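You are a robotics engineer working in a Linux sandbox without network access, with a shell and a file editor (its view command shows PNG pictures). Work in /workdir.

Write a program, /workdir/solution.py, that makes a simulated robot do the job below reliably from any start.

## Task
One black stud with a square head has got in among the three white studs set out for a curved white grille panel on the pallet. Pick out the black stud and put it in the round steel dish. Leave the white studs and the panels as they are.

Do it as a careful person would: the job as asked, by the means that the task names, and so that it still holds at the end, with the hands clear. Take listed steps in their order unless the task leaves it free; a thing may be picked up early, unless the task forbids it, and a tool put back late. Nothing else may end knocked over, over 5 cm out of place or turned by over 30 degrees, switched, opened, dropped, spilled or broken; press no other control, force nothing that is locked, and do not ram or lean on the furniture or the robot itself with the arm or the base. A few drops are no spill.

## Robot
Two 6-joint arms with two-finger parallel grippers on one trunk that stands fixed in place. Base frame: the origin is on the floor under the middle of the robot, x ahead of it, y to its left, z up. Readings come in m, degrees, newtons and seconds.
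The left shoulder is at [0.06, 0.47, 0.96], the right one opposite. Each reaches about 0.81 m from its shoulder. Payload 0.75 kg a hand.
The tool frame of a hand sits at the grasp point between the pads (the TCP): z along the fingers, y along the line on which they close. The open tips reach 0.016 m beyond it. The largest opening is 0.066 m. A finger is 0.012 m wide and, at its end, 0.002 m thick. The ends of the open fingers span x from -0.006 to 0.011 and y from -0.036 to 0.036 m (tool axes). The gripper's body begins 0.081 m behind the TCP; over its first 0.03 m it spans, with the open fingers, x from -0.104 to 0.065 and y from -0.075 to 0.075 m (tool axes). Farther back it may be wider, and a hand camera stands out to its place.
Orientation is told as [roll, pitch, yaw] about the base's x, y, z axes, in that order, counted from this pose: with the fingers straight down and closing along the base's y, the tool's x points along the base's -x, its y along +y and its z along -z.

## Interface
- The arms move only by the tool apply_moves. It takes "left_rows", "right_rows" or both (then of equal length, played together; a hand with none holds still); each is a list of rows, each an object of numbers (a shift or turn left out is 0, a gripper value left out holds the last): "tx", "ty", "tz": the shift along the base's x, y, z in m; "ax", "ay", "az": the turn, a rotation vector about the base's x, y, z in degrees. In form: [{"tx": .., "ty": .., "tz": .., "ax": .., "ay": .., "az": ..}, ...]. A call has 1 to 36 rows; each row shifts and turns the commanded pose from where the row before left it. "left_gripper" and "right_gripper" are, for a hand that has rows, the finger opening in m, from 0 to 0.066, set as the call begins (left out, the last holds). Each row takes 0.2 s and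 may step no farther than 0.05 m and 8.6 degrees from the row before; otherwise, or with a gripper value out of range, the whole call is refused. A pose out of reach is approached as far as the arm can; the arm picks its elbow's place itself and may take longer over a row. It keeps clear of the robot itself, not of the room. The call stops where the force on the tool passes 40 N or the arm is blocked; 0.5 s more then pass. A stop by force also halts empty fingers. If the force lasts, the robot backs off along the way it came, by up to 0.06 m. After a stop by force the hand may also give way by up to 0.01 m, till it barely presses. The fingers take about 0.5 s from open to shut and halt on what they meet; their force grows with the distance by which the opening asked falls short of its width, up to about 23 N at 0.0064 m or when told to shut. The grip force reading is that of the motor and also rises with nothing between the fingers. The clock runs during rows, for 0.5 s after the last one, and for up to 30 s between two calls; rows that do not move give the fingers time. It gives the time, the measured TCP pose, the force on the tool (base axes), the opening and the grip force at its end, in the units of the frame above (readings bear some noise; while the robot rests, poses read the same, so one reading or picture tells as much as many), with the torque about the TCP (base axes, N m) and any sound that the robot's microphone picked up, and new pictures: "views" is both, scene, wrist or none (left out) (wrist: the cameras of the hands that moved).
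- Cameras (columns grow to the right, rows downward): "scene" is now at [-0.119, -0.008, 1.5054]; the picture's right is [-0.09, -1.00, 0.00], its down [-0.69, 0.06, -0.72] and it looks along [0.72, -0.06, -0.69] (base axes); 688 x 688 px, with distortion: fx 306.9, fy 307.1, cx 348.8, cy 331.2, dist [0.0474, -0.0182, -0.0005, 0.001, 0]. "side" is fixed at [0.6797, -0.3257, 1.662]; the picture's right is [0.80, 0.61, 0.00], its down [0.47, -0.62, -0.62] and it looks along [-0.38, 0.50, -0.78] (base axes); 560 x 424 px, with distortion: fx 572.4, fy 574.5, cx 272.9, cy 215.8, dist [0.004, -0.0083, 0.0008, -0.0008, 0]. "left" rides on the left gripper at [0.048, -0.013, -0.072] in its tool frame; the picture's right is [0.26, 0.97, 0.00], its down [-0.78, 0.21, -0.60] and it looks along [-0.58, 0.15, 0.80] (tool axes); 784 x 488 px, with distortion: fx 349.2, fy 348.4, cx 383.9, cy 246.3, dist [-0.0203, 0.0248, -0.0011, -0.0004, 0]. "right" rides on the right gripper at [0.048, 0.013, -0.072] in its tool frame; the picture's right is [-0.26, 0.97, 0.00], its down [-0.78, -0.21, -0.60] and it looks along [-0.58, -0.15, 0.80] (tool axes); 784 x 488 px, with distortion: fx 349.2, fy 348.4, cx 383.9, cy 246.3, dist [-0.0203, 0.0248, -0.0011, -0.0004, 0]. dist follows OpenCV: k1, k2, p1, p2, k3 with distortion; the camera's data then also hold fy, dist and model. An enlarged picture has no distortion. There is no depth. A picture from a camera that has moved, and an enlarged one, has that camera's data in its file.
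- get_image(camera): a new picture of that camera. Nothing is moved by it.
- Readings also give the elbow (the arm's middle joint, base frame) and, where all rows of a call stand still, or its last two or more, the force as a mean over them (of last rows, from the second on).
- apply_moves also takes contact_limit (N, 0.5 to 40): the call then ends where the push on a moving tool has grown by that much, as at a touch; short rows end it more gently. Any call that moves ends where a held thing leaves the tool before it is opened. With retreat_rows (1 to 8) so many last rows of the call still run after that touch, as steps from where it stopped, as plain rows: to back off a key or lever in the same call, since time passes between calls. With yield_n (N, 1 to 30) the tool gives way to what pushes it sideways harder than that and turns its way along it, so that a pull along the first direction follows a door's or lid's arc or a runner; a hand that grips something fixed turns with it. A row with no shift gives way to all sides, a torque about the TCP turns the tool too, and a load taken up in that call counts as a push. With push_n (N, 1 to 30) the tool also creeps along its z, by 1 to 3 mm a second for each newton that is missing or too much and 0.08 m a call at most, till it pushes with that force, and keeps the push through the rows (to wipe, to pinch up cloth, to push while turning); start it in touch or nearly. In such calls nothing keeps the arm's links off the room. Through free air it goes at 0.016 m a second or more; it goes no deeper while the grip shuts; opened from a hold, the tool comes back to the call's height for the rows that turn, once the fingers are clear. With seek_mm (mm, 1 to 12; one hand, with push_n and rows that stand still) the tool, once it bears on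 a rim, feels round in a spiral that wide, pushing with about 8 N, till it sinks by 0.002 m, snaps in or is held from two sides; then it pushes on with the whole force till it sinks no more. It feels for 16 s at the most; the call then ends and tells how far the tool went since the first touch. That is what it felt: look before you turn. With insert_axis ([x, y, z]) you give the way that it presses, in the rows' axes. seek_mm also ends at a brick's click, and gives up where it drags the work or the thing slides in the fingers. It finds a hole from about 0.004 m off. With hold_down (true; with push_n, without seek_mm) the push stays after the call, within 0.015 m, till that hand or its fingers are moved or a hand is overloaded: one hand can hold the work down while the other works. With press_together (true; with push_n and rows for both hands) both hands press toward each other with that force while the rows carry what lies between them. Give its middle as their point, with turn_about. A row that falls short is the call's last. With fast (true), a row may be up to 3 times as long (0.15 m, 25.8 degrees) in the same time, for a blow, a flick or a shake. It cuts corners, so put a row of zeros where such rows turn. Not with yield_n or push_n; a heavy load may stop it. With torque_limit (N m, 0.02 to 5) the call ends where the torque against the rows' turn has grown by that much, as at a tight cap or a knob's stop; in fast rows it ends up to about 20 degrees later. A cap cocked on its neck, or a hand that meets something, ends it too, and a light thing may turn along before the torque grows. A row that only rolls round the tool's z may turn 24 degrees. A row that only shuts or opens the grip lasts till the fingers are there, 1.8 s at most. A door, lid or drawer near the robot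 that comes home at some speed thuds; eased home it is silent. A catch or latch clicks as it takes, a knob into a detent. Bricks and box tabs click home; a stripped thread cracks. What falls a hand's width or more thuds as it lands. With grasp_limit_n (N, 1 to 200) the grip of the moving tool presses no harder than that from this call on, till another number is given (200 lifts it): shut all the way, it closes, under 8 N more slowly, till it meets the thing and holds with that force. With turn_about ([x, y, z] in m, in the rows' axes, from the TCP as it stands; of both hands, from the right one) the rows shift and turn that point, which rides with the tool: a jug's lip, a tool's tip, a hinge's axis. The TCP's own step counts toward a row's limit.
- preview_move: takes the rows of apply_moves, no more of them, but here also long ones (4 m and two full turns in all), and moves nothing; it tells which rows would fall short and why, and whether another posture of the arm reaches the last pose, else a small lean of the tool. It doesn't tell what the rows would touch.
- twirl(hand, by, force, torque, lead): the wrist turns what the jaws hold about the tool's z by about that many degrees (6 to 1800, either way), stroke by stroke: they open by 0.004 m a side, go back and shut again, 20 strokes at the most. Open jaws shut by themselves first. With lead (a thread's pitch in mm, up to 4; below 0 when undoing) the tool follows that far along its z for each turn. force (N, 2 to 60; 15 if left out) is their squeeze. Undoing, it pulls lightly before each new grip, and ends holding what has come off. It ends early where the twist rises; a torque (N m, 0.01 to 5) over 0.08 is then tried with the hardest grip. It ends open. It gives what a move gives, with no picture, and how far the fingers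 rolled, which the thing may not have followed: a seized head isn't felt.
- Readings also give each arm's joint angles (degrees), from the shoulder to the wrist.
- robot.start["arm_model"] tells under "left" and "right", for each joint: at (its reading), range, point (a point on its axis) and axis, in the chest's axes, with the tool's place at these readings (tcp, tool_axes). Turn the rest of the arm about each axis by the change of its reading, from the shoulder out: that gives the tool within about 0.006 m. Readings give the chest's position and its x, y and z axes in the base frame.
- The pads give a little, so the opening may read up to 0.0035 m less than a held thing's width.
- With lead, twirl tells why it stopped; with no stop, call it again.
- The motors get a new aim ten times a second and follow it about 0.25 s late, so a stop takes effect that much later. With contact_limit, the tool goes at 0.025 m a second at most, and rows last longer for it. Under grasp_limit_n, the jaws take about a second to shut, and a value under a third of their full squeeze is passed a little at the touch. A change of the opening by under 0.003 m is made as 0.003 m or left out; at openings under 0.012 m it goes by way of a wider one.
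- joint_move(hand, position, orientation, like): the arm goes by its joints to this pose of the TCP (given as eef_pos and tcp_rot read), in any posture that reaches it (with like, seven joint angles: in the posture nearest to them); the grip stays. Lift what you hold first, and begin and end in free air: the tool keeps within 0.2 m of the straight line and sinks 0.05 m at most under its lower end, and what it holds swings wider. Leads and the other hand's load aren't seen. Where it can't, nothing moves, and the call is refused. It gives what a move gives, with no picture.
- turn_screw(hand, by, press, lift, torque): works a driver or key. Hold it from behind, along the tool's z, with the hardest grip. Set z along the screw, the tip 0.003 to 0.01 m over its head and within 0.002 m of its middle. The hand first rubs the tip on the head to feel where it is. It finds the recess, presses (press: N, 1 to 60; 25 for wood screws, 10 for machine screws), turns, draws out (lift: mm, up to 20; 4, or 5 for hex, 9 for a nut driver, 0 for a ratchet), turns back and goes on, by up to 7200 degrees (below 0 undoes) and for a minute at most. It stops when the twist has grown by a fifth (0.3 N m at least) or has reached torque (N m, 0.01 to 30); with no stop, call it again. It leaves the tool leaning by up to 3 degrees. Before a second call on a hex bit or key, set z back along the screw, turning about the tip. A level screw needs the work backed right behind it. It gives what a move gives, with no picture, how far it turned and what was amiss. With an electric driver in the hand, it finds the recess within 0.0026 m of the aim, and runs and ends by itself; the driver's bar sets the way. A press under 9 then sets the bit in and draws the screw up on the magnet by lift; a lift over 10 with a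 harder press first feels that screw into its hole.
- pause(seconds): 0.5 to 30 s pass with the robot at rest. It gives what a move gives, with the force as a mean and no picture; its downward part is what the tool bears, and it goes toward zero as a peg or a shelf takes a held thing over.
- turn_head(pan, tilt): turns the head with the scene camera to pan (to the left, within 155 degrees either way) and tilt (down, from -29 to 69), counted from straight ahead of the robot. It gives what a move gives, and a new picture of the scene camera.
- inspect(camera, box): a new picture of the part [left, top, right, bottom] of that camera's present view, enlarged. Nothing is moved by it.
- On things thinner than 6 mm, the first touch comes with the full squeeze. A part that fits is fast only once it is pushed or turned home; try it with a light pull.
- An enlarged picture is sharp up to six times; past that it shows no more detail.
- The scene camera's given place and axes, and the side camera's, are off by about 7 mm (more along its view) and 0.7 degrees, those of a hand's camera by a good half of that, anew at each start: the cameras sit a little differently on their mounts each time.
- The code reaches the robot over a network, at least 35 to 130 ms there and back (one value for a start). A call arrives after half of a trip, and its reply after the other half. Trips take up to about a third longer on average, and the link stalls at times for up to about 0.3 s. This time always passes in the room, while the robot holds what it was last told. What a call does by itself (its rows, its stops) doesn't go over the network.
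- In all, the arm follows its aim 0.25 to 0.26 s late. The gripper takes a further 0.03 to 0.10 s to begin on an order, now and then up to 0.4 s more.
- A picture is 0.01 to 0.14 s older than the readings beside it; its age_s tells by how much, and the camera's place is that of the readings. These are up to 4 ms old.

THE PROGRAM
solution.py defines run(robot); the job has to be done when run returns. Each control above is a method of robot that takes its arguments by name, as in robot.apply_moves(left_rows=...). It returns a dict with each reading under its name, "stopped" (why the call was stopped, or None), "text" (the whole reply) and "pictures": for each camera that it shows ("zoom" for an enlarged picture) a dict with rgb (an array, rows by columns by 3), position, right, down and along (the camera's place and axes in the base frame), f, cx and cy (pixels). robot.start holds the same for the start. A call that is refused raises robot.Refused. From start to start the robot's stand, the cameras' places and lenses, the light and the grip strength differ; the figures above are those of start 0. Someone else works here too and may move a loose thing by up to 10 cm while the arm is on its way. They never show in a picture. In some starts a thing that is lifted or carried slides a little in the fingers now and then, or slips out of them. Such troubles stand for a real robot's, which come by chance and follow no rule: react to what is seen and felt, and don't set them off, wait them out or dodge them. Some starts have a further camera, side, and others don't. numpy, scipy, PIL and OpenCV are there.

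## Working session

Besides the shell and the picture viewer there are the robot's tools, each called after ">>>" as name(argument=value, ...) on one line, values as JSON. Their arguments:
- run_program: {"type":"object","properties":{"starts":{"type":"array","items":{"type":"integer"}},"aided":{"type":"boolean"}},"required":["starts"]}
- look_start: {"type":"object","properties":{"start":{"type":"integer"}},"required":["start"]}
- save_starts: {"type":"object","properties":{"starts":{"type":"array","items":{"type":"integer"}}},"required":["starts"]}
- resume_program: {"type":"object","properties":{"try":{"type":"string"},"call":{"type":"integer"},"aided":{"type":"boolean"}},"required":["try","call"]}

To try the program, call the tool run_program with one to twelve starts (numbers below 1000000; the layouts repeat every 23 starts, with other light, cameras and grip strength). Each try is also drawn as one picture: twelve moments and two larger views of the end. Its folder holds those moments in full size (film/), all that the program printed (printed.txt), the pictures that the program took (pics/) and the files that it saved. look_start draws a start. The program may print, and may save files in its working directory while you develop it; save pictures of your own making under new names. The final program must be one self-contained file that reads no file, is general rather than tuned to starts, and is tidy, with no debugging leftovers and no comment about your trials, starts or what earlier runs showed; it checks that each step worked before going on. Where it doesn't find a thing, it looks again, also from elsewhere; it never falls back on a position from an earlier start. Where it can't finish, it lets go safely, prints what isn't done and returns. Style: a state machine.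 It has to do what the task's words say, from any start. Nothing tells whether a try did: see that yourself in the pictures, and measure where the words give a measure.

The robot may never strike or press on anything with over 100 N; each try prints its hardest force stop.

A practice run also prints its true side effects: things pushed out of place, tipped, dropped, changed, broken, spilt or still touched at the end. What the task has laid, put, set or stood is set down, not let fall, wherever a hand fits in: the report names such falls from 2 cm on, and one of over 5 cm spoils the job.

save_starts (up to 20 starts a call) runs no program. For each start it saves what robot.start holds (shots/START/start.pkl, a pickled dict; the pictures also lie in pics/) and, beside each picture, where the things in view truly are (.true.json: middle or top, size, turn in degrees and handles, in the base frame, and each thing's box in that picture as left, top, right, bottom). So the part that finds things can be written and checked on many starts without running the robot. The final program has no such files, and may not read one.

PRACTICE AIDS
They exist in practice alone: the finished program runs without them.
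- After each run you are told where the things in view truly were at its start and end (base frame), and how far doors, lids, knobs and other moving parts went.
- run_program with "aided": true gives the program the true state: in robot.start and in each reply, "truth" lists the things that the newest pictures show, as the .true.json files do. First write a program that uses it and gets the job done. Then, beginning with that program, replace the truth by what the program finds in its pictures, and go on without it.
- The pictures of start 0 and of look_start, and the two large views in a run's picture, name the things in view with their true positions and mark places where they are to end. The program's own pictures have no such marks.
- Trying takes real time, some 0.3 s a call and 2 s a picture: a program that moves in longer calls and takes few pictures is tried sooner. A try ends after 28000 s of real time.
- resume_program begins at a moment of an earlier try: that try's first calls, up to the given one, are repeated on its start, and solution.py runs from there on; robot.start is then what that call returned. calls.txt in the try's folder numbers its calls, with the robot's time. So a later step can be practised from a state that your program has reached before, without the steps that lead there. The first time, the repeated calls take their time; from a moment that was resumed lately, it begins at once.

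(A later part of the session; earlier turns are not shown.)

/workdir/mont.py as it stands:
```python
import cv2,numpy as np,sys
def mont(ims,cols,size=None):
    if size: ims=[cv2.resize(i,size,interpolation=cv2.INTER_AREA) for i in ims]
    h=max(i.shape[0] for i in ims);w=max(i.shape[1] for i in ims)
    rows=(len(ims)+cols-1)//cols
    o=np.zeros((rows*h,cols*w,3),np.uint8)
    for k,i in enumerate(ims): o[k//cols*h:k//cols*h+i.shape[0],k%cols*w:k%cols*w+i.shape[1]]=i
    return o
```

```bash
cd /workdir && ls && cat mk.sh && wc -l src/* && cat src/1_head.py src/3_arm.py
```

```text
a1.py
a10.py
a2.py
a3.py
a4.py
a5.py
a6.py
a7.py
a8.py
a9.py
b1.py
b2.py
b3.py
b4.py
b5.py
b6.py
b7.py
b8.py
common.py
finger.pkl
kin.py
lib.py
m1.png
m2.png
m3.png
mk.sh
mont.py
per.py
pics
probe.py
runs
shots
show.py
solution.py
src
start0
tr.py
cd /workdir; cat src/1_head.py src/2_see.py src/3_arm.py src/4_job.py > solution.py; [ "$1" = final ] || cat src/9_dev.py >> solution.py
   54 src/1_head.py
  317 src/2_see.py
   46 src/35_plan.py
  135 src/3_arm.py
  151 src/4_job.py
   33 src/9_dev.py
  736 total
"""Pick the black stud off the grille panel and set it down in the steel dish.

The head camera finds the stud and the dish. The hand camera then guides the
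fingers: the panel's holes tell how the hand truly stands over the panel, and
the fingers' outlines tell how the camera sits on the hand.

Lengths are in metres and angles in radians unless a name says otherwise.
"""
from collections import namedtuple

import cv2
import numpy as np
from scipy import ndimage
from scipy.optimize import least_squares
from scipy.spatial.transform import Rotation

UP = np.array([0.0, 0.0, 1.0])

# The parts.
HOLE_RADIUS, HOLE_PITCH = 0.0072, 0.0253
STEM_RADIUS, BODY_HALF, CAP_HALF = 0.0062, 0.0093, 0.0084
STEM_TOP, HEAD_MIDDLE, BODY_TOP, CAP_TOP = 0.012, 0.019, 0.0205, 0.029
DISH_RADIUS, DISH_FLOOR_RADIUS, DISH_DEPTH = 0.0735, 0.063, 0.039

# A finger's outline in the tool frame, y counted outward from its pad:
# outer edge, the two corners of the tip, inner edge.
FINGER = 1e-3 * np.array([[16.1, 16.6, -20.0], [8.9, 0.45, 16.4],
                          [-1.2, 0.1, 15.55], [-19.2, 5.1, -35.0]])


def turn(rotvec):
    return Rotation.from_rotvec(rotvec).as_matrix()


def unit(v):
    return v / np.linalg.norm(v, axis=-1, keepdims=True)


def circle(count):
    angle = np.linspace(0, 2 * np.pi, count, endpoint=False)
    return np.c_[np.cos(angle), np.sin(angle), np.zeros(count)]


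def grid(centre, reach, step):
    """Points of a level disc."""
    ticks = np.arange(-round(reach / step), round(reach / step) + 1) * step
    shifts = np.stack(np.meshgrid(ticks, ticks, [0.0]), -1).reshape(-1, 3)
    return centre + shifts[np.linalg.norm(shifts, axis=1) <= reach + 1e-9]


def sample(image, pixels, outside=0.0):
    return ndimage.map_coordinates(image, [pixels[..., 1], pixels[..., 0]],
                                   order=1, cval=outside)



# ---------------------------------------------------------------- moving

WAIST, SHOULDER, ELBOW, ROLL, PITCH, TWIST = range(6)
REAL_JOINTS = [0, 1, 3, 4, 5, 6]
TOOL_DOWN = np.diag([-1.0, 1.0, -1.0])
PARKED = np.radians([10, -10, 45, 0, 100, 0])
STRETCHED_ELBOW = np.radians(27)
STEEPEST = np.radians(82)
SINKING = np.array([0, 1, 0.1, 0, 0, 0]) / 0.7  # joint turns that lower the hand, per metre


class Stopped(Exception):
    """A move ended early."""


def heading_of(tool):
    """The level direction in which the fingers lean."""
    return unit(np.cross(tool[:, 1], UP))


def steepness(tool):
    """How far the fingers point below the level."""
    return np.arctan2(-tool[2, 2], tool[:, 2] @ heading_of(tool))


class Arm:
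    """One arm, moved by its joints so that their sag and friction can be allowed for."""

    def __init__(self, robot, hand):
        self.robot, self.hand = robot, hand
        model, chest = robot.start["arm_model"][hand], np.array(robot.start["chest position"])
        self.zero = np.radians(model["at"])[REAL_JOINTS]
        self.limits = np.radians(model["range"])[REAL_JOINTS]
        self.pivots = np.array(model["point"])[REAL_JOINTS] + chest
        self.hinges = unit(np.array(model["axis"])[REAL_JOINTS])
        self.home = (model["tcp"] + chest,
                     Rotation.from_matrix(np.transpose(model["tool_axes"])).as_matrix())
        # Command less reading after a move each way; kept up to date as the arm works.
        self.lag = {"down": np.radians([0, -0.5, -0.5, 0, -0.2, 0]),
                    "up": np.radians([0, -3.3, 0, 0, -0.4, 0])}
        self.way = "up"
        self.read(robot.start)
        self.command = self.angles

    def pose(self, angles):
        tcp, tool = self.home
        turns = turn(self.hinges * (angles - self.zero)[:, None])
        for rotation, pivot in zip(turns[::-1], self.pivots[::-1]):
            tcp, tool = pivot + rotation @ (tcp - pivot), rotation @ tool
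        return tcp, tool

    def read(self, reply):
        """Take in the readings; the angles come from the pose, which is told more finely."""
        self.tcp = np.array(reply[self.hand + "_eef_pos"])
        self.tool = Rotation.from_euler(
            "xyz", reply[self.hand + "_tcp_rot"], degrees=True).as_matrix() @ TOOL_DOWN
        self.gap = reply[self.hand + "_finger_gap"]
        told = np.radians(reply[self.hand + "_joint angles"])[REAL_JOINTS]

        def errors(angles):
            tcp, tool = self.pose(angles)
            return np.r_[(tcp - self.tcp) / 0.2, (tool - self.tool).ravel(), (angles - told) / 5]

        self.angles = least_squares(errors, told, method="lm").x

    def bearing(self, point):
        return unit((point - self.pivots[SHOULDER]) * [1, 1, 0])

    def angles_for(self, point, place, heading, elbow=None):
        """Angles that put a place of the tool at a point, or None if it is out of reach.

        The fingers close level, lean toward the heading, and stand as steeply as the
        reach allows. With no elbow angle to aim for, it turns a little with the shoulder.
        """
        across = np.cross(UP, heading)

        def errors(angles):
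            tcp, tool = self.pose(angles)
            wish = elbow or self.angles[ELBOW] + 0.1 * (angles - self.angles)[SHOULDER]
            return np.r_[(tcp + tool @ place - point) * 1000, (tool[:, 1] - across) * 100,
                         angles[ELBOW] - wish, 10 * max(steepness(tool) - STEEPEST, 0)]

        guess = np.radians([40, 45, 35, 0, 70, 0])
        fit = least_squares(errors, guess, bounds=self.limits.T, max_nfev=60)
        if np.linalg.norm(fit.fun[:6]) < 1 and fit.x[ELBOW] > np.radians(20):
            return fit.x
        return None

    def move(self, goal, learn=True):
        """Go to these angles.

        Near full stretch, the friction of a shoulder and an elbow that turn against
        each other reads as a large force. So they take turns, the raising one first.
        """
        step = (goal - self.angles)[[SHOULDER, ELBOW]]
        if step.min() < -0.04 and step.max() > 0.04:
            via = self.angles.copy()
            via[[SHOULDER, ELBOW]] += np.minimum(step, 0)
            self.way = "up"
            self.drive(via + self.lag["up"])
            step = np.maximum(step, 0)
        sinking = step @ [1, 0.6]
        if abs(sinking) > 0.004:
            self.way = "down" if sinking > 0 else "up"
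        self.drive(goal + self.lag[self.way])
        lag = self.command - self.angles
        if learn and np.abs(lag - self.lag[self.way]).max() < np.radians(2.5):
            self.lag[self.way] = lag

    def rise(self, height):
        self.move(self.angles - height * SINKING)

    def park(self):
        """Go to the side, out of the head camera's way."""
        self.move(PARKED, learn=False)

    def drive(self, command):
        tcp, tool = self.pose(command)
        orientation = Rotation.from_matrix(tool @ TOOL_DOWN).as_euler("xyz", degrees=True)
        reply = self.robot.joint_move(hand=self.hand, position=tcp.tolist(),
                                      orientation=orientation.tolist(),
                                      like=np.insert(np.degrees(command), 2, 0).tolist())
        self.command = command
        self.finish(reply)

    def set_fingers(self, opening):
        self.finish(self.robot.apply_moves(**{self.hand + "_rows": [{"tz": 0.0}] * 3,
                                              self.hand + "_gripper": float(opening)}))

    def finish(self, reply):
        self.read(reply)
        if reply["stopped"]:
            raise Stopped(reply["stopped"])
```

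```bash
cd /workdir && cat src/2_see.py
```

```text
# ---------------------------------------------------------------- seeing

class View:
    """An undistorted grey picture with its camera's place and axes."""

    def __init__(self, picture):
        self.lens = np.array([[picture["f"], 0, picture["cx"]],
                              [0, picture.get("fy", picture["f"]), picture["cy"]],
                              [0, 0, 1.0]])
        grey = np.asarray(picture["rgb"], np.float32).mean(2)
        if picture.get("dist") is not None:
            grey = cv2.undistort(grey, self.lens, np.array(picture["dist"], float))
        self.grey = cv2.GaussianBlur(grey, (0, 0), 0.7)
        self.white = np.percentile(self.grey, 97)
        self.backdrop = self.white
        self.origin = np.array(picture["position"], float)
        self.axes = Rotation.from_matrix(
            np.c_[picture["right"], picture["down"], picture["along"]]).as_matrix()
        log = cv2.GaussianBlur(np.log(self.grey + 8), (0, 0), 1.2)
        self.slopes = cv2.Sobel(log, -1, 1, 0) / 8, cv2.Sobel(log, -1, 0, 1) / 8

    def pixels(self, points):
        seen = (points - self.origin) @ (self.axes @ self.lens.T)
        return seen[..., :2] / np.maximum(seen[..., 2:], 1e-4)

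    def rays(self, pixels):
        ones = np.ones_like(pixels[..., :1])
        return np.concatenate([pixels, ones], -1) @ (self.axes @ np.linalg.inv(self.lens)).T

    def lightness(self, points):
        """The mean over rows of points: 0 for the stud's black, 1 for what it may rest on."""
        black = 0.1 * self.white
        tone = (sample(self.grey, self.pixels(points), np.nan) - black) / (self.backdrop - black)
        return np.nan_to_num(np.clip((tone - 0.17) / 0.28, 0, 1), nan=0.3).mean(-1)

    def normals(self, points, tangents):
        """Where in the picture it goes across edges with these tangents."""
        along = unit(self.pixels(points + 1e-4 * unit(tangents)) - self.pixels(points) + 1e-9)
        return along[..., ::-1] * [1, -1]

    def edge(self, pixels, normals):
        """The strength of an edge with these normals at these pixels."""
        gx, gy = (sample(slope, pixels) for slope in self.slopes)
        across = np.abs(gx * normals[..., 0] + gy * normals[..., 1])
        along = np.abs(gx * normals[..., 1] - gy * normals[..., 0])
        return np.maximum(across - 2 * along, 0)


def find_holes(view):
    """Outlines of the dark ellipses in white surfaces."""
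    white = (view.grey > 0.68 * view.white).astype(np.uint8)
    contours, tree = cv2.findContours(white, cv2.RETR_CCOMP, cv2.CHAIN_APPROX_NONE)
    ring, steps = circle(24)[:, :2], np.arange(-2.5, 2.51, 0.25)
    outlines = []
    for contour, links in zip(contours, tree[0] if contours else []):
        if links[3] < 0 or len(contour) < 24:
            continue
        centre, size, angle = cv2.fitEllipse(contour)
        half, axes = np.array(size) / 2, turn(np.radians(angle) * UP)[:2, :2]
        if not half.min() > 3.5:
            continue
        radii = np.linalg.norm((contour[:, 0] - centre) @ axes / half, axis=1)
        if np.abs(radii - 1).max() > 0.08 + 1 / half.min():
            continue
        points, out = ring * half @ axes.T + centre, unit(ring / half @ axes.T)
        profiles = sample(view.grey, points[:, None] + out[:, None] * steps[:, None])
        weights = np.maximum(np.gradient(profiles, axis=1), 0) ** 4 + 1e-9
        outlines.append(points + out * (weights @ steps / weights.sum(1))[:, None])
    return np.array(outlines)


def circle_centres(outlines):
    mean = outlines.mean(1, keepdims=True)
    points = outlines - mean
    normal = points.transpose(0, 2, 1) @ points + 1e-15 * np.eye(2)
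    moment = points.transpose(0, 2, 1) @ (points ** 2).sum(-1, keepdims=True)
    return mean[:, 0] + np.linalg.solve(normal, moment)[..., 0] / 2


Panel = namedtuple("Panel", "tilt drop holes")


def fit_panel(view, tilt_doubt):
    """The panel's face as the holes show it, or None.

    tilt is the turn that makes the camera's axes true, drop the camera's height
    over the face, holes the holes' middles as seen from the camera's place.
    """
    outlines = find_holes(view)
    if len(outlines) < 6:
        return None
    sizes = np.sqrt([cv2.contourArea(o.astype(np.float32)) / np.pi for o in outlines])

    rays = view.rays(outlines)

    def flat(x):
        true = rays @ turn([x[0], x[1], 0]).T
        return true[..., :2] * x[2] / np.maximum(-true[..., 2:], 0.01)

    def misfit(x):
        points = flat(x)
        radii = np.linalg.norm(points - circle_centres(points)[:, None], axis=2)
        return (radii / HOLE_RADIUS - 1) * sizes[:, None]

    def errors(x, kept):
        return np.r_[np.arcsinh(2 * misfit(x)[kept]).ravel() / 2, x[:2] / tilt_doubt]

    x = np.array([0.0, 0.0, 1.0])
    x[2] = 1 / np.median(misfit(x).mean(1) / sizes + 1)
    kept = np.ones(len(outlines), bool)
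    for _ in range(2):
        x = least_squares(errors, x, args=(kept,), x_scale=[0.01, 0.01, 0.001], max_nfev=40).x
        kept = np.sqrt((misfit(x) ** 2).mean(1)) < 0.5 + 0.03 * sizes
        if kept.sum() < 6:
            return None
    centres = circle_centres(flat(x)[kept])
    gaps = np.sort(np.linalg.norm(centres[:, None] - centres, axis=2), axis=1)[:, 1]
    gaps = gaps[np.abs(gaps / HOLE_PITCH - 1) < 0.12]
    if len(gaps) < 4 or np.hypot(x[0], x[1]) > np.radians(12):
        return None
    holes = np.c_[centres, np.full(len(centres), -x[2])] * HOLE_PITCH / np.median(gaps)
    return Panel(turn([x[0], x[1], 0]), -holes[0, 2], holes)


def fit_fingers(view, tcp, tool, gap):
    """How far the hand camera sits from its told place, in the tool's axes.

    Gives the share of the fingers' outline that was found, and the shift.
    """
    points, tangents = [], []
    for side in (-1, 1):
        corners = (FINGER + [0, gap / 2, 0]) * [1, side, 1] @ tool.T
        for k, count, first, last in ((0, 12, 0.3, 0.97), (1, 6, 0.15, 0.85), (2, 12, 0.03, 0.7)):
            edge = corners[k + 1] - corners[k]
            points += [corners[k] + share * edge for share in np.linspace(first, last, count)]
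            tangents += [edge] * count
    points = np.array(points)
    normals = view.normals(tcp + points, np.array(tangents))
    ticks = np.arange(-16, 17) * 1e-3
    shifts = np.stack(np.meshgrid(ticks, ticks, ticks), -1).reshape(-1, 3)
    shifts = shifts[np.linalg.norm(shifts, axis=1) < 0.017]
    strength = view.edge(view.pixels(tcp + points - shifts[:, None]), normals)
    votes = (strength / (strength + 0.02)).mean(1)

    def drawn(x):
        return view.pixels(tcp + (points - x[:3]) @ turn(x[3:]))

    fits = []
    for _ in range(5):
        x = np.r_[shifts[votes.argmax()], 0, 0, 0]
        votes[np.linalg.norm(shifts - x[:3], axis=1) < 0.003] = 0
        for width in (5, 3, 2):
            steps = np.arange(-width, width + 0.01, 0.2)
            lines = drawn(x)[:, None] + normals[:, None] * steps[:, None]
            strength = view.edge(lines, normals[:, None])
            peak = strength.argmax(1)
            found = (peak > 0) & (peak < len(steps) - 1) & (strength.max(1) > 0.01)
            marks = lines[np.arange(len(peak)), peak]
            x = least_squares(
                lambda x: np.r_[((drawn(x) - marks) * normals).sum(1)[found] / 0.7, x / 0.0055],
                x, loss="soft_l1", x_scale=0.001, max_nfev=20).x
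        miss = ((drawn(x) - marks) * normals).sum(1)
        fits.append(((found * np.exp(-miss ** 2 / 2)).mean(), x[:3] @ tool))
    return max(fits, key=lambda fit: fit[0])


def hide_fingers(view, tcp, tool, gap):
    """Keep the black fingers from passing for a stud."""
    for side in (-1, 1):
        corners = view.pixels(tcp + (FINGER + [0, gap / 2, 0]) * [1, side, 1] @ tool.T)
        cv2.fillConvexPoly(view.grey, np.int32(corners), np.nan)


def stud_solids():
    """Corner points of the stem, the body and the cap, about the head's middle."""
    def square(half, z):
        return [[sx * a, sy * b, z] for sx in (-1, 1) for sy in (-1, 1)
                for a, b in ((half, half - 0.0007), (half - 0.0007, half))]

    stem = np.r_[circle(16) * STEM_RADIUS, circle(16) * STEM_RADIUS + STEM_TOP * UP]
    body = square(BODY_HALF, STEM_TOP) + square(BODY_HALF, BODY_TOP)
    cap = (square(CAP_HALF, BODY_TOP) + square(CAP_HALF, CAP_TOP - 0.002)
           + square(CAP_HALF - 0.0015, CAP_TOP))
    return [np.array(solid) - HEAD_MIDDLE * UP for solid in (stem, body, cap)]


STEM, BODY, CAP = stud_solids()

# The ways a stud can rest: its head's height, its tilt, the turn after which it
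# looks the same, and the parts that show.
Rest = namedtuple("Rest", "name height tilt period solids")
STANDING = Rest("standing", HEAD_MIDDLE, 0, 90, (STEM, BODY, CAP))
LYING = Rest("lying", BODY_HALF, 90, 360, (STEM, BODY, CAP))
UPSIDE_DOWN = Rest("upside down", CAP_TOP - HEAD_MIDDLE, 180, 90, (STEM, BODY, CAP))
IN_A_HOLE = Rest("in a hole", HEAD_MIDDLE - STEM_TOP, 0, 90, (BODY, CAP))

Stud = namedtuple("Stud", "score head rest yaw")


def posed_solids(rest, yaw):
    axes = Rotation.from_euler("yz", [rest.tilt, yaw], degrees=True).as_matrix()
    return [solid @ axes.T for solid in rest.solids]


def facing(view, point):
    """Two directions across the line of sight to a point, and that line."""
    sight = unit(point - view.origin)
    across = unit(np.cross(sight, UP + 1e-6))
    return np.array([across, np.cross(sight, across), sight])


def silhouette(view, head, solids, margin):
    """Offsets from a stud's head to points just inside the outline of these solids,
    just outside it, and all over it, on a plane that faces the camera."""
    scale, half = 4000, 110
    frame = facing(view, head)
    mask = np.zeros((2 * half, 2 * half), np.uint8)
    for solid in solids:
        seen = solid @ frame.T
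        flat = seen[:, :2] / (1 + seen[:, 2:] / np.linalg.norm(head - view.origin))
        cv2.fillConvexPoly(mask, cv2.convexHull(np.int32(np.round(flat * scale) + half)), 1)
    depth = (cv2.distanceTransform(mask, cv2.DIST_L2, 5)
             - cv2.distanceTransform(1 - mask, cv2.DIST_L2, 5)) / scale

    def rim(level):
        contours = cv2.findContours(np.uint8(depth > level), cv2.RETR_EXTERNAL,
                                    cv2.CHAIN_APPROX_NONE)[0]
        line = max(contours, key=len)[:, 0]
        return line[np.linspace(0, len(line), 48, endpoint=False).astype(int)]

    filling = np.argwhere(depth[::14, ::14] > margin)[:, ::-1] * 14
    return [(cells - half) / scale @ frame[:2] for cells in (rim(margin), rim(-margin), filling)]


def best_match(view, heads, rest, yaws, margin):
    """The place and yaw among these at which a black stud fits the picture best."""
    studs = []
    for yaw in yaws:
        offsets = silhouette(view, heads.mean(0), posed_solids(rest, yaw), margin)
        inner, outer, filling = (view.lightness(heads[:, None] + part) for part in offsets)
        girth = np.linalg.norm(np.diff(offsets[1], axis=0), axis=1).sum()
        scores = (outer - 1.5 * inner - 3 * filling) * girth / 0.1
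        studs.append(Stud(scores.max(), heads[scores.argmax()], rest, yaw))
    return max(studs, key=lambda stud: stud.score)


def refine(view, stud, plane, reach):
    """Shift a match within a plane, and turn it, till it fits best."""
    for span, step, twist, margin in ((reach, 0.001, 8, 0.001), (0.0012, 0.0003, 3, 0.0005)):
        heads = stud.head + grid(np.zeros(3), span, step) @ plane
        stud = best_match(view, heads, stud.rest, stud.yaw + twist * np.arange(-2, 3), margin)
    return best_match(view, stud.head[None], stud.rest, [stud.yaw], 0.0013)


def over_panel(points, holes):
    """Which of the points lie over the panel that has these holes."""
    gaps = np.linalg.norm(points[:, None, :2] - holes[:, :2], axis=2)
    hulls = [cv2.convexHull(np.float32(holes[row < 0.07, :2])) if (row < 0.07).sum() > 2 else None
             for row in gaps]
    return np.array([hull is not None and cv2.pointPolygonTest(hull, point[:2].tolist(), True) > -0.014
                     for hull, point in zip(hulls, points)], bool)


def find_studs(view, near, reach, allowed=None):
    """Matches for an all-black stud that rests on the level of near, the best first."""
    core = 0.0055 * np.r_[np.eye(3), -np.eye(3)]
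    rough = []
    for rest in (STANDING, LYING, UPSIDE_DOWN, IN_A_HOLE):
        heads = grid(near + rest.height * UP, reach, 0.002)
        heads = heads[view.lightness(heads[:, None] + core) < 0.2]
        around = 0.019 * circle(12) @ facing(view, near)
        heads = heads[view.lightness(heads[:, None] + around) > 0.25]
        if allowed:
            heads = heads[allowed(heads)]
        tiles = np.unique(np.round((heads - near) / 0.05), axis=0, return_inverse=True)[1].ravel()
        rough += [best_match(view, heads[tiles == tile], rest, np.arange(0, rest.period, 22.5), 0.0015)
                  for tile in np.unique(tiles)]
    rough.sort(key=lambda stud: -stud.score)
    return sorted((refine(view, stud, np.eye(3), 0.004) for stud in rough[:8]),
                  key=lambda stud: -stud.score)


def find_white_studs(view, near, reach):
    """The feet of the studs with a white cap over a black body and stem."""
    right, _, sight = facing(view, near)
    axes = 1e-3 * np.array([-unit(sight * [1, 1, 0]), right, UP])
    cap = np.array([(x, y, z) for x, z in ((0, 29), (8, 26)) for y in (-5, 0, 5)]) @ axes
    black = np.array([(9, y, z) for y in (-7, 0, 7) for z in (14, 18)]
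                     + [(6, y, z) for y in (-3, 3) for z in (2, 5)]) @ axes
    face = np.array([(4, -9, 0), (4, 9, 0), (8, -7, 0), (8, 7, 0), (10, 0, 0)]) @ axes
    feet = grid(near, reach, 0.0015)
    scores = (view.lightness(feet[:, None] + cap) + view.lightness(feet[:, None] + face)
              - 3 * view.lightness(feet[:, None] + black))
    found = []
    while scores.max() > 1.2:
        found.append(feet[scores.argmax()])
        scores[np.linalg.norm(feet - found[-1], axis=1) < 0.016] = 0
    return np.reshape(found, (-1, 3))


def find_dish(view, near, reach):
    """The score and the middle of the best match for the dish's rim on the level of near."""
    spokes = circle(72)
    far = spokes @ unit((near - view.origin) * [1, 1, 0]) > 0.2
    offsets = np.r_[spokes * DISH_RADIUS, spokes[far] * DISH_FLOOR_RADIUS - DISH_DEPTH * UP]
    tangents = np.cross(UP, np.r_[spokes, spokes[far]])
    for span, step, slack in ((reach, 0.004, (-0.002, 0, 0.002)), (0.005, 0.001, (-0.001, 0, 0.001))):
        middles = grid(near, span, step)
        points = middles[:, None] + offsets
        normals = view.normals(points, tangents)
        strength = np.max([view.edge(view.pixels(points + s * np.cross(tangents, UP)), normals)
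                           for s in slack], axis=0)
        scores = (strength / (strength + 0.02)).mean(1)
        near = middles[scores.argmax()]
    return scores.max(), near
```

```bash
cd /workdir && cat src/35_plan.py src/4_job.py src/9_dev.py lib.py
```

```text
# ---------------------------------------------------------------- choosing a grip

GRIP_PLACE = np.array([0.003, 0.0, 0.006])  # where in the tool frame the stud's head is held
LOWEST_GRIP = 0.0135  # the height of that place at which the fingertips just clear the ground
FINGER_ROOM = 0.007

Grip = namedtuple("Grip", "cost arm heading shift opening")


def clearance(tcp, tool, opening, white_studs):
    """The least distance from the open fingers or the hand camera to a white stud."""
    finger = np.array([[4, 2, 16], [12, 9, 0], [16, 17, -20]]) * 1e-3 + [0, opening / 2, 0]
    half = np.r_[finger, [[0.062, 0.025, -0.072]]]
    gaps = (tcp + np.r_[half, half * [1, -1, 1]] @ tool.T)[:, None] - white_studs
    return np.hypot(np.linalg.norm(gaps[..., :2], axis=2) - 0.012,
                    np.maximum(gaps[..., 2] - CAP_TOP, 0)).min(initial=1.0)


def choose_grip(arms, stud, white_studs):
    """The best way to take the stud, or None: steep, square to it, clear of the others."""
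    corners = np.concatenate(posed_solids(stud.rest, stud.yaw))
    grips = []
    for arm in arms:
        for swing in np.arange(-50, 51, 10):
            heading = turn(np.radians(swing) * UP) @ arm.bearing(stud.head)
            across = np.cross(UP, heading)
            low, high = (corners @ across).min(), (corners @ across).max()
            shift = across * (low + high) / 2 + UP * max(LOWEST_GRIP - stud.rest.height, 0)
            opening = high - low + 2 * FINGER_ROOM
            angles = arm.angles_for(stud.head + shift, GRIP_PLACE, heading, STRETCHED_ELBOW)
            if angles is None:
                continue
            tcp, tool = arm.pose(angles)
            steep = np.degrees(steepness(tool))
            skew = abs((np.degrees(np.arctan2(heading[1], heading[0])) - stud.yaw + 90) % 180 - 90)
            if stud.rest is LYING:
                cost = min((skew / 15) ** 2, 4 + ((90 - skew) / 15) ** 2)
            else:
                cost = (min(skew, 90 - skew) / 45) ** 2
            cost += (max(45 - steep, 0) / 10) ** 2 + (swing / 80) ** 2
            cost += (max(0.012 - clearance(tcp, tool, opening, white_studs), 0) / 0.004) ** 2
            if steep > 22:
                grips.append(Grip(cost, arm, heading, shift, opening))
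    return min(grips, key=lambda grip: grip.cost, default=None)


# ---------------------------------------------------------------- the job

GRIP_PLACE = np.array([0.003, 0.0, 0.006])
WIDE_OPEN, OPEN = 0.066, 0.039
STAND_OFFS = (0.095, 0.055, 0.028)


class Job:
    """The state machine. Each state is a method that returns the next state."""

    def __init__(self, robot):
        self.robot = robot
        self.arms = [Arm(robot, hand) for hand in ("left", "right")]
        self.arm = None
        self.shifts = []
        self.tilt = np.eye(3)

    def run(self):
        state = self.clear_view
        while state:
            print("STATE", state.__name__)
            state = state()

    def zoom(self, camera, view, pixel, half):
        size = np.array(view.grey.shape[::-1])
        middle = np.clip(pixel, half, size - half)
        box = np.r_[middle - half, middle + half].astype(int).tolist()
        return View(self.robot.inspect(camera=camera, box=box)["pictures"]["zoom"])

    def clear_view(self):
        for arm in self.arms:
            arm.park()
        return self.survey

    def survey(self):
        wide = View(self.robot.turn_head(pan=0, tilt=37)["pictures"]["scene"])
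        centre = np.array(wide.grey.shape[::-1]) / 2
        view = self.zoom("scene", wide, centre, 57)
        panel = fit_panel(view, 0.003)
        view.axes = panel.tilt @ view.axes
        self.level = view.origin[2] - panel.drop
        near = view.origin + np.median(panel.holes, axis=0)
        self.stud = find_stud(view, near, 0.3)
        view = self.zoom("scene", wide, centre + [0, 40], 150)
        view.axes = panel.tilt @ view.axes
        score, self.dish = find_dish(view, np.r_[self.stud.head[:2], self.level], 0.35)
        print("survey", self.level, self.stud.score, self.stud.head, score, self.dish)
        self.dish_from_stud = self.dish - self.stud.head
        return self.reach

    def stand_off(self, distance):
        back = unit((self.arm.pivots[SHOULDER] - self.stud.head) * [1, 1, 0])
        return self.stud.head + distance * (0.65 * back + 0.76 * UP)

    def reach(self):
        options = [(arm, arm.angles_for(self.stud.head, GRIP_PLACE, STRETCHED_ELBOW)) for arm in self.arms]
        options = [(steepness(angles), arm) for arm, angles in options if angles is not None]
        self.arm = max(options, key=lambda option: option[0])[1]
        self.arm.move(self.arm.angles_for(self.stand_off(STAND_OFFS[0]), GRIP_PLACE, STRETCHED_ELBOW), OPEN)
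        return self.approach

    def hand_view(self, point, with_panel=True):
        arm = self.arm
        whole = View(self.robot.get_image(camera=arm.hand)["pictures"][arm.hand])
        share, shift = fit_fingers(whole, arm.tcp, arm.tool, arm.gap)
        if share > 0.5:
            self.shifts.append(shift)
        view = self.zoom(arm.hand, whole, whole.pixels(point), 170)
        panel = fit_panel(view, 0.1) if with_panel else None
        if panel:
            self.tilt = panel.tilt
        shift = np.median(self.shifts, axis=0) if self.shifts else np.zeros(3)
        view.axes = self.tilt @ view.axes
        view.origin = arm.tcp + self.tilt @ (view.origin + arm.tool @ shift - arm.tcp)
        if panel:
            self.level = view.origin[2] - panel.drop
        print("  look", round(share, 2), shift * 1e3, panel and len(panel.holes),
              np.degrees(Rotation.from_matrix(self.tilt).as_rotvec()), self.level)
        hide_fingers(view, arm.tcp, self.tilt @ arm.tool, arm.gap)
        return view

    def grip_error(self):
        return (self.stud.head - self.arm.tcp) @ self.tilt @ self.arm.tool - GRIP_PLACE

    def go_to(self, point, opening=None):
        tool = self.arm.tool
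        self.arm.move(self.arm.angles_for(point, tool.T @ self.tilt @ tool @ GRIP_PLACE), opening)

    def approach(self):
        for distance in STAND_OFFS[1:] + (0.0,):
            view = self.hand_view(self.stud.head)
            self.stud = find_stud(view, np.r_[self.stud.head[:2], self.level], 0.05)
            print("  stud", self.stud.score, self.stud.head, self.grip_error() * 1e3)
            if self.stud.score < 0.1:
                return None
            self.go_to(self.stand_off(distance))
        for _ in range(3):
            view = self.hand_view(self.stud.head, False)
            self.stud = track_stud(view, self.stud)
            error = self.grip_error()
            print("  final", self.stud.score, self.stud.head, error * 1e3)
            if np.all(np.abs(error) < [0.004, 0.003, 0.004]):
                return self.grip
            self.go_to(self.stud.head)
        return None

    def grip(self):
        self.arm.set_fingers(0.0)
        self.robot.get_image(camera=self.arm.hand)
        return self.lift

    def raise_hand(self, height):
        self.arm.move(self.arm.angles - height / 0.7 * np.array([0, 1, 0.1, 0, 0, 0]))

    def lift(self):
        self.raise_hand(0.04)
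        self.robot.get_image(camera=self.arm.hand)
        return self.carry

    def carry(self):
        self.dish = self.stud.head + self.dish_from_stud
        self.go_to(self.dish + 0.06 * UP)
        view = self.hand_view(self.dish + [0.06, 0, 0])
        return self.lower

    def lower(self):
        floor = self.level - DISH_DEPTH
        point = np.r_[self.dish[:2], floor + 0.03]
        self.go_to(point)
        for _ in range(8):
            before = self.arm.tcp[2]
            self.arm.play([self.arm.command + 0.007 * np.array([0, 1, 0.1, 0, 0, 0])], None)
            if before - self.arm.tcp[2] < 0.0015:
                break
        return self.release

    def release(self):
        self.robot.get_image(camera=self.arm.hand)
        self.arm.set_fingers(OPEN)
        self.raise_hand(0.09)
        self.robot.get_image(camera=self.arm.hand)
        self.arm.park()
        wide = View(self.robot.get_image(camera="scene")["pictures"]["scene"])
        self.zoom("scene", wide, wide.pixels(self.dish), 57)
        return None


def run(robot):
    Job(robot).run()


# ---- dev logging
import pickle as _pk, traceback as _tb, builtins as _bi
_out = open('verbose.txt', 'w')
def vprint(*a):
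    _bi.print(*a, file=_out, flush=True)
np.set_printoptions(precision=4, suppress=True, linewidth=200)
class _Log:
    def __init__(s, r):
        s._r = r; s.start = r.start; s.Refused = r.Refused; s.log = []
    def __getattr__(s, n):
        f = getattr(s._r, n)
        def g(**k):
            r = f(**k)
            rec = dict(r); rec['pictures'] = {c: {a: (cv2.imencode('.png', np.asarray(b))[1] if a == 'rgb' else b) for a, b in p.items()} for c, p in r.get('pictures', {}).items()}
            s.log.append((n, k, rec))
            h = k.get('hand') or next((h for h in ('left', 'right') if h + '_rows' in k), None)
            if h:
                vprint('   ', len(s.log), n[:5], h[0], 't', r['t'], r[h + '_eef_pos'], r[h + '_joint angles'], 'F', round(float(np.linalg.norm(r[h + '_contact_force']))), 'gap', r[h + '_finger_gap'], r['stopped'] or '')
            tr = [(t['name'][:6], t['centre'], t.get('tilt'), t.get('yaw')) for t in r.get('truth', [])[:2]]
            if tr and tr != s.__dict__.get('tr'):
                vprint('      truth', tr); s.tr = tr
            return r
        return g
_run = run
def run(robot):
    r = _Log(robot)
    try:
        _run(r)
    except Exception:
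        print(_tb.format_exc())
    _pk.dump(r.log, open('log.pkl', 'wb'))
import pickle,glob,time
exec(open('/workdir/src/1_head.py').read()+open('/workdir/src/2_see.py').read())
from mont import mont
from common import rot_of
np.set_printoptions(suppress=True,linewidth=220)
def draw_stud(v,st,size=240,g=.6):
    im=cv2.cvtColor((255*np.clip(np.nan_to_num(v.grey,nan=128)/255,0,1)**g).astype(np.uint8),cv2.COLOR_GRAY2BGR)
    u=v.pixels(st.head);k=size/(v.lens[0,0]*.06/np.linalg.norm(st.head-v.origin))
    A=np.array([[k,0,size/2-k*u[0]],[0,k,size/2-k*u[1]]]);im=cv2.warpAffine(im,A,(size,size))
    for s in posed_solids(st.rest,st.yaw):
        h=cv2.convexHull(np.float32((v.pixels(s+st.head)-u)*k+size/2))
        cv2.polylines(im,[np.int32(h*16)],True,(0,0,255),1,cv2.LINE_AA,4)
    cv2.putText(im,f'{st.score:.2f} {st.rest.name} {st.yaw:.0f}',(2,12),0,.45,(0,200,255));return im

def pic(r):
    p=dict(list(r['pictures'].values())[0])
    if p['rgb'].ndim<3: p['rgb']=cv2.imdecode(p['rgb'],1)
    return p
def load(d): return pickle.load(open(f'/workdir/runs/{d}/log.pkl','rb'))
```

```bash
cd /workdir && cat b8.py b7.py show.py; ls runs; ls runs/013 | head; ls shots/0; cat shots/0/pics/*scene.true.json | head -60
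```

```text
from lib import *
exec(open('src/3_arm.py').read()+open('src/35_plan.py').read())
class R: start=pickle.load(open('shots/2/start.pkl','rb'))
arms=[Arm(R,h) for h in('left','right')]
def show(st,W):
    t=time.time();g=choose_grip(arms,st,W);q=g.arm.angles_for(st.head+g.shift,GRIP_PLACE,g.heading,STRETCHED_ELBOW);p,T=g.arm.pose(q)
    print('   ',st.rest.name,st.yaw,g.arm.hand,'cost %.1f'%g.cost,'head %.0f'%np.degrees(np.arctan2(g.heading[1],g.heading[0])),'el %.0f'%np.degrees(steepness(T)),'open %.3f'%g.opening,'clear %.3f'%clearance(p,T,g.opening,W),np.degrees(q).round(0),round(time.time()-t,1))
for d in sorted(glob.glob('runs/009*')+glob.glob('runs/010*')):
    log=load(d[5:]);r=log[3][2];v=View(pic(r));S=np.array(r['truth'][0]['centre'])
    P=fit_panel(v,.003);v.axes=P.tilt@v.axes;z=v.origin[2]-P.drop
    s=find_studs(v,np.r_[S[:2],z],.05)[0];W=find_white_studs(v,s.head-HEAD_MIDDLE*UP,.15)
    print(d[5:],((W-s.head)[:,:2]*1e3).round().tolist())
for S in ([.613,-.003],[.663,.047],[.663,-.003]):
    W=np.c_[S+np.array([[.038,-.024],[.04,.004],[.041,.032]]),[.96]*3];print(S)
    show(Stud(1,np.r_[S,.979],STANDING,0),W)
    for yaw in (0,45,90,135): show(Stud(1,np.r_[S,.969]+[0,-.07,0],LYING,yaw),W)
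from lib import *
import os
ims=[]
def rep(v,ss):
    far=[s for s in ss if np.linalg.norm(s.head-ss[0].head)>.035]
    oth=[s for s in ss if s.rest is not ss[0].rest]
    if far and far[0].score>.3: ims.append(draw_stud(v,far[0],200))
    return f"{ss[0].score:.2f} {ss[0].rest.name[:2]}{ss[0].yaw:3.0f} ({oth[0].score if oth else 0:.2f}|{far[0].score if far else 0:.2f})"
for d in sorted(glob.glob('runs/009*')+glob.glob('runs/010*')):
    log=load(d[5:]);r=log[3][2];v=View(pic(r));S=np.array(r['truth'][0]['centre'])
    P=fit_panel(v,.003);v.axes=P.tilt@v.axes;z=v.origin[2]-P.drop;t=time.time()
    o=[rep(v,find_studs(v,np.r_[.7,0,z],.3,lambda p:over_panel(p,P.holes+v.origin)))]
    h='left' if 'left_rows' in log[6][1] else 'right'
    for i in (8,11,14):
        if i>=len(log):continue
        r=log[i-2][2];v=View(pic(log[i][2]));P=fit_panel(v,.1)
        if P is None:o.append('none');continue
        hide_fingers(v,np.array(r[h+'_eef_pos']),rot_of(r,h),.039)
        v.axes=P.tilt@v.axes;z=v.origin[2]-P.drop
        ss=find_studs(v,np.r_[S[:2],z],.09);o.append(rep(v,ss))
        if ss[0].score<.35:ims.append(draw_stud(v,ss[0],200))
    print(d[5:].ljust(12),'   '.join(o),round(time.time()-t))
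cv2.imwrite('m1.png',mont(ims[:18],6))
import sys,glob
from mont import *
pat=sys.argv[1];cols=int(sys.argv[2]);w=int(sys.argv[3]);g=float(sys.argv[4]) if len(sys.argv)>4 else 1
fs=sorted(sum([glob.glob(p) for p in pat.split(',')],[]))
ims=[]
for f in fs:
    i=cv2.imread(f);i=cv2.resize(i,(w,int(w*i.shape[0]/i.shape[1])),interpolation=cv2.INTER_AREA);i=(255*(i/255)**g).astype(np.uint8)
    cv2.putText(i,f.split('/')[1][:14]+' '+f.split('/')[-1][:-4],(3,14),0,.45,(0,255,255));ims.append(i)
cv2.imwrite('m1.png',mont(ims,cols))
003_start2
004_start2
005_start6
006_start2
006_start3
006_start4
006_start5
007_start3
008_start2
008_start5
009_start3
010_start0
010_start1
010_start10
010_start11
010_start12
010_start2
010_start4
010_start5
010_start6
010_start7
010_start8
010_start9
011_start10
012_start10
013_start10
pics
start.pkl
{"time_s": 0.0, "things": [{"name": "grille stud", "centre": [0.613, -0.003, 0.974], "size": [0.019, 0.019, 0.029], "yaw": -90.0, "tilt": 0, "foot_top_z": [0.96, 0.989], "box": [320, 279, 327, 290]}, {"name": "steel parts dish", "centre": [0.43, 0.03, 0.941], "size": [0.15, 0.146, 0.042], "yaw": -90.0, "tilt": 0, "foot_top_z": [0.92, 0.962], "box": [282, 314, 343, 361]}, {"name": "left-hand grille panel", "centre": [0.558, 0.029, 0.953], "size": [0.815, 0.216, 0.014], "yaw": -90.0, "tilt": 0, "foot_top_z": [0.946, 0.96], "box": [155, 277, 459, 341]}, {"name": "grille stud", "centre": [0.651, -0.027, 0.974], "size": [0.019, 0.019, 0.029], "yaw": -90.0, "tilt": 2, "foot_top_z": [0.96, 0.989]}, {"name": "grille stud", "centre": [0.653, 0.001, 0.974], "size": [0.019, 0.019, 0.029], "yaw": -90.0, "tilt": 2, "foot_top_z": [0.96, 0.989], "box": [318, 272, 324, 282]}, {"name": "grille stud", "centre": [0.654, 0.029, 0.974], "size": [0.019, 0.019, 0.029], "yaw":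 -90.0, "tilt": 2, "foot_top_z": [0.96, 0.989], "box": [308, 271, 315, 282]}]}ls: cannot access 'runs/013': No such file or directory
```

View /workdir/start0/pics/000_scene.png

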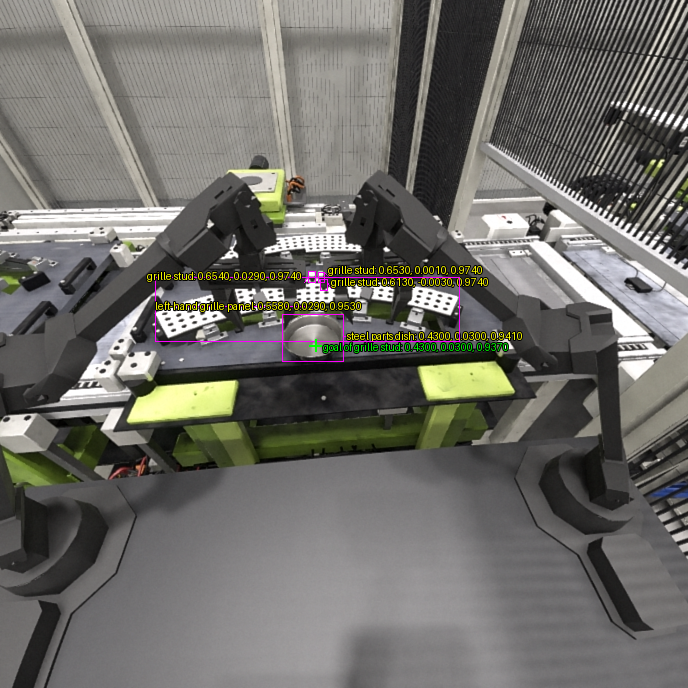

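```bash
cd /workdir && ls runs/010_start4/pics runs/009_start3/pics; python show.py 'runs/010_start4/pics/*.png' 5 360 0.7
```

```text
runs/009_start3/pics:
000_left.json
000_left.png
000_right.json
000_right.png
000_scene.json
000_scene.png
000_side.json
000_side.png
003_scene.json
003_scene.png
004_zoom.json
004_zoom.png
005_zoom.json
005_zoom.png
010_left.json
010_left.png
011_zoom.json
011_zoom.png
013_left.json
013_left.png
014_zoom.json
014_zoom.png

runs/010_start4/pics:
000_left.json
000_left.png
000_right.json
000_right.png
000_scene.json
000_scene.png
000_side.json
000_side.png
003_scene.json
003_scene.png
004_zoom.json
004_zoom.png
005_zoom.json
005_zoom.png
010_left.json
010_left.png
011_zoom.json
011_zoom.png
013_left.json
013_left.png
014_zoom.json
014_zoom.png
016_left.json
016_left.png
018_zoom.json
018_zoom.png
020_left.json
020_left.png
021_zoom.json
021_zoom.png
023_left.json
023_left.png
026_left.json
026_left.png
029_left.json
029_left.png
030_zoom.json
030_zoom.png
034_left.json
034_left.png
038_left.json
038_left.png
040_scene.json
040_scene.png
041_zoom.json
041_zoom.png
```

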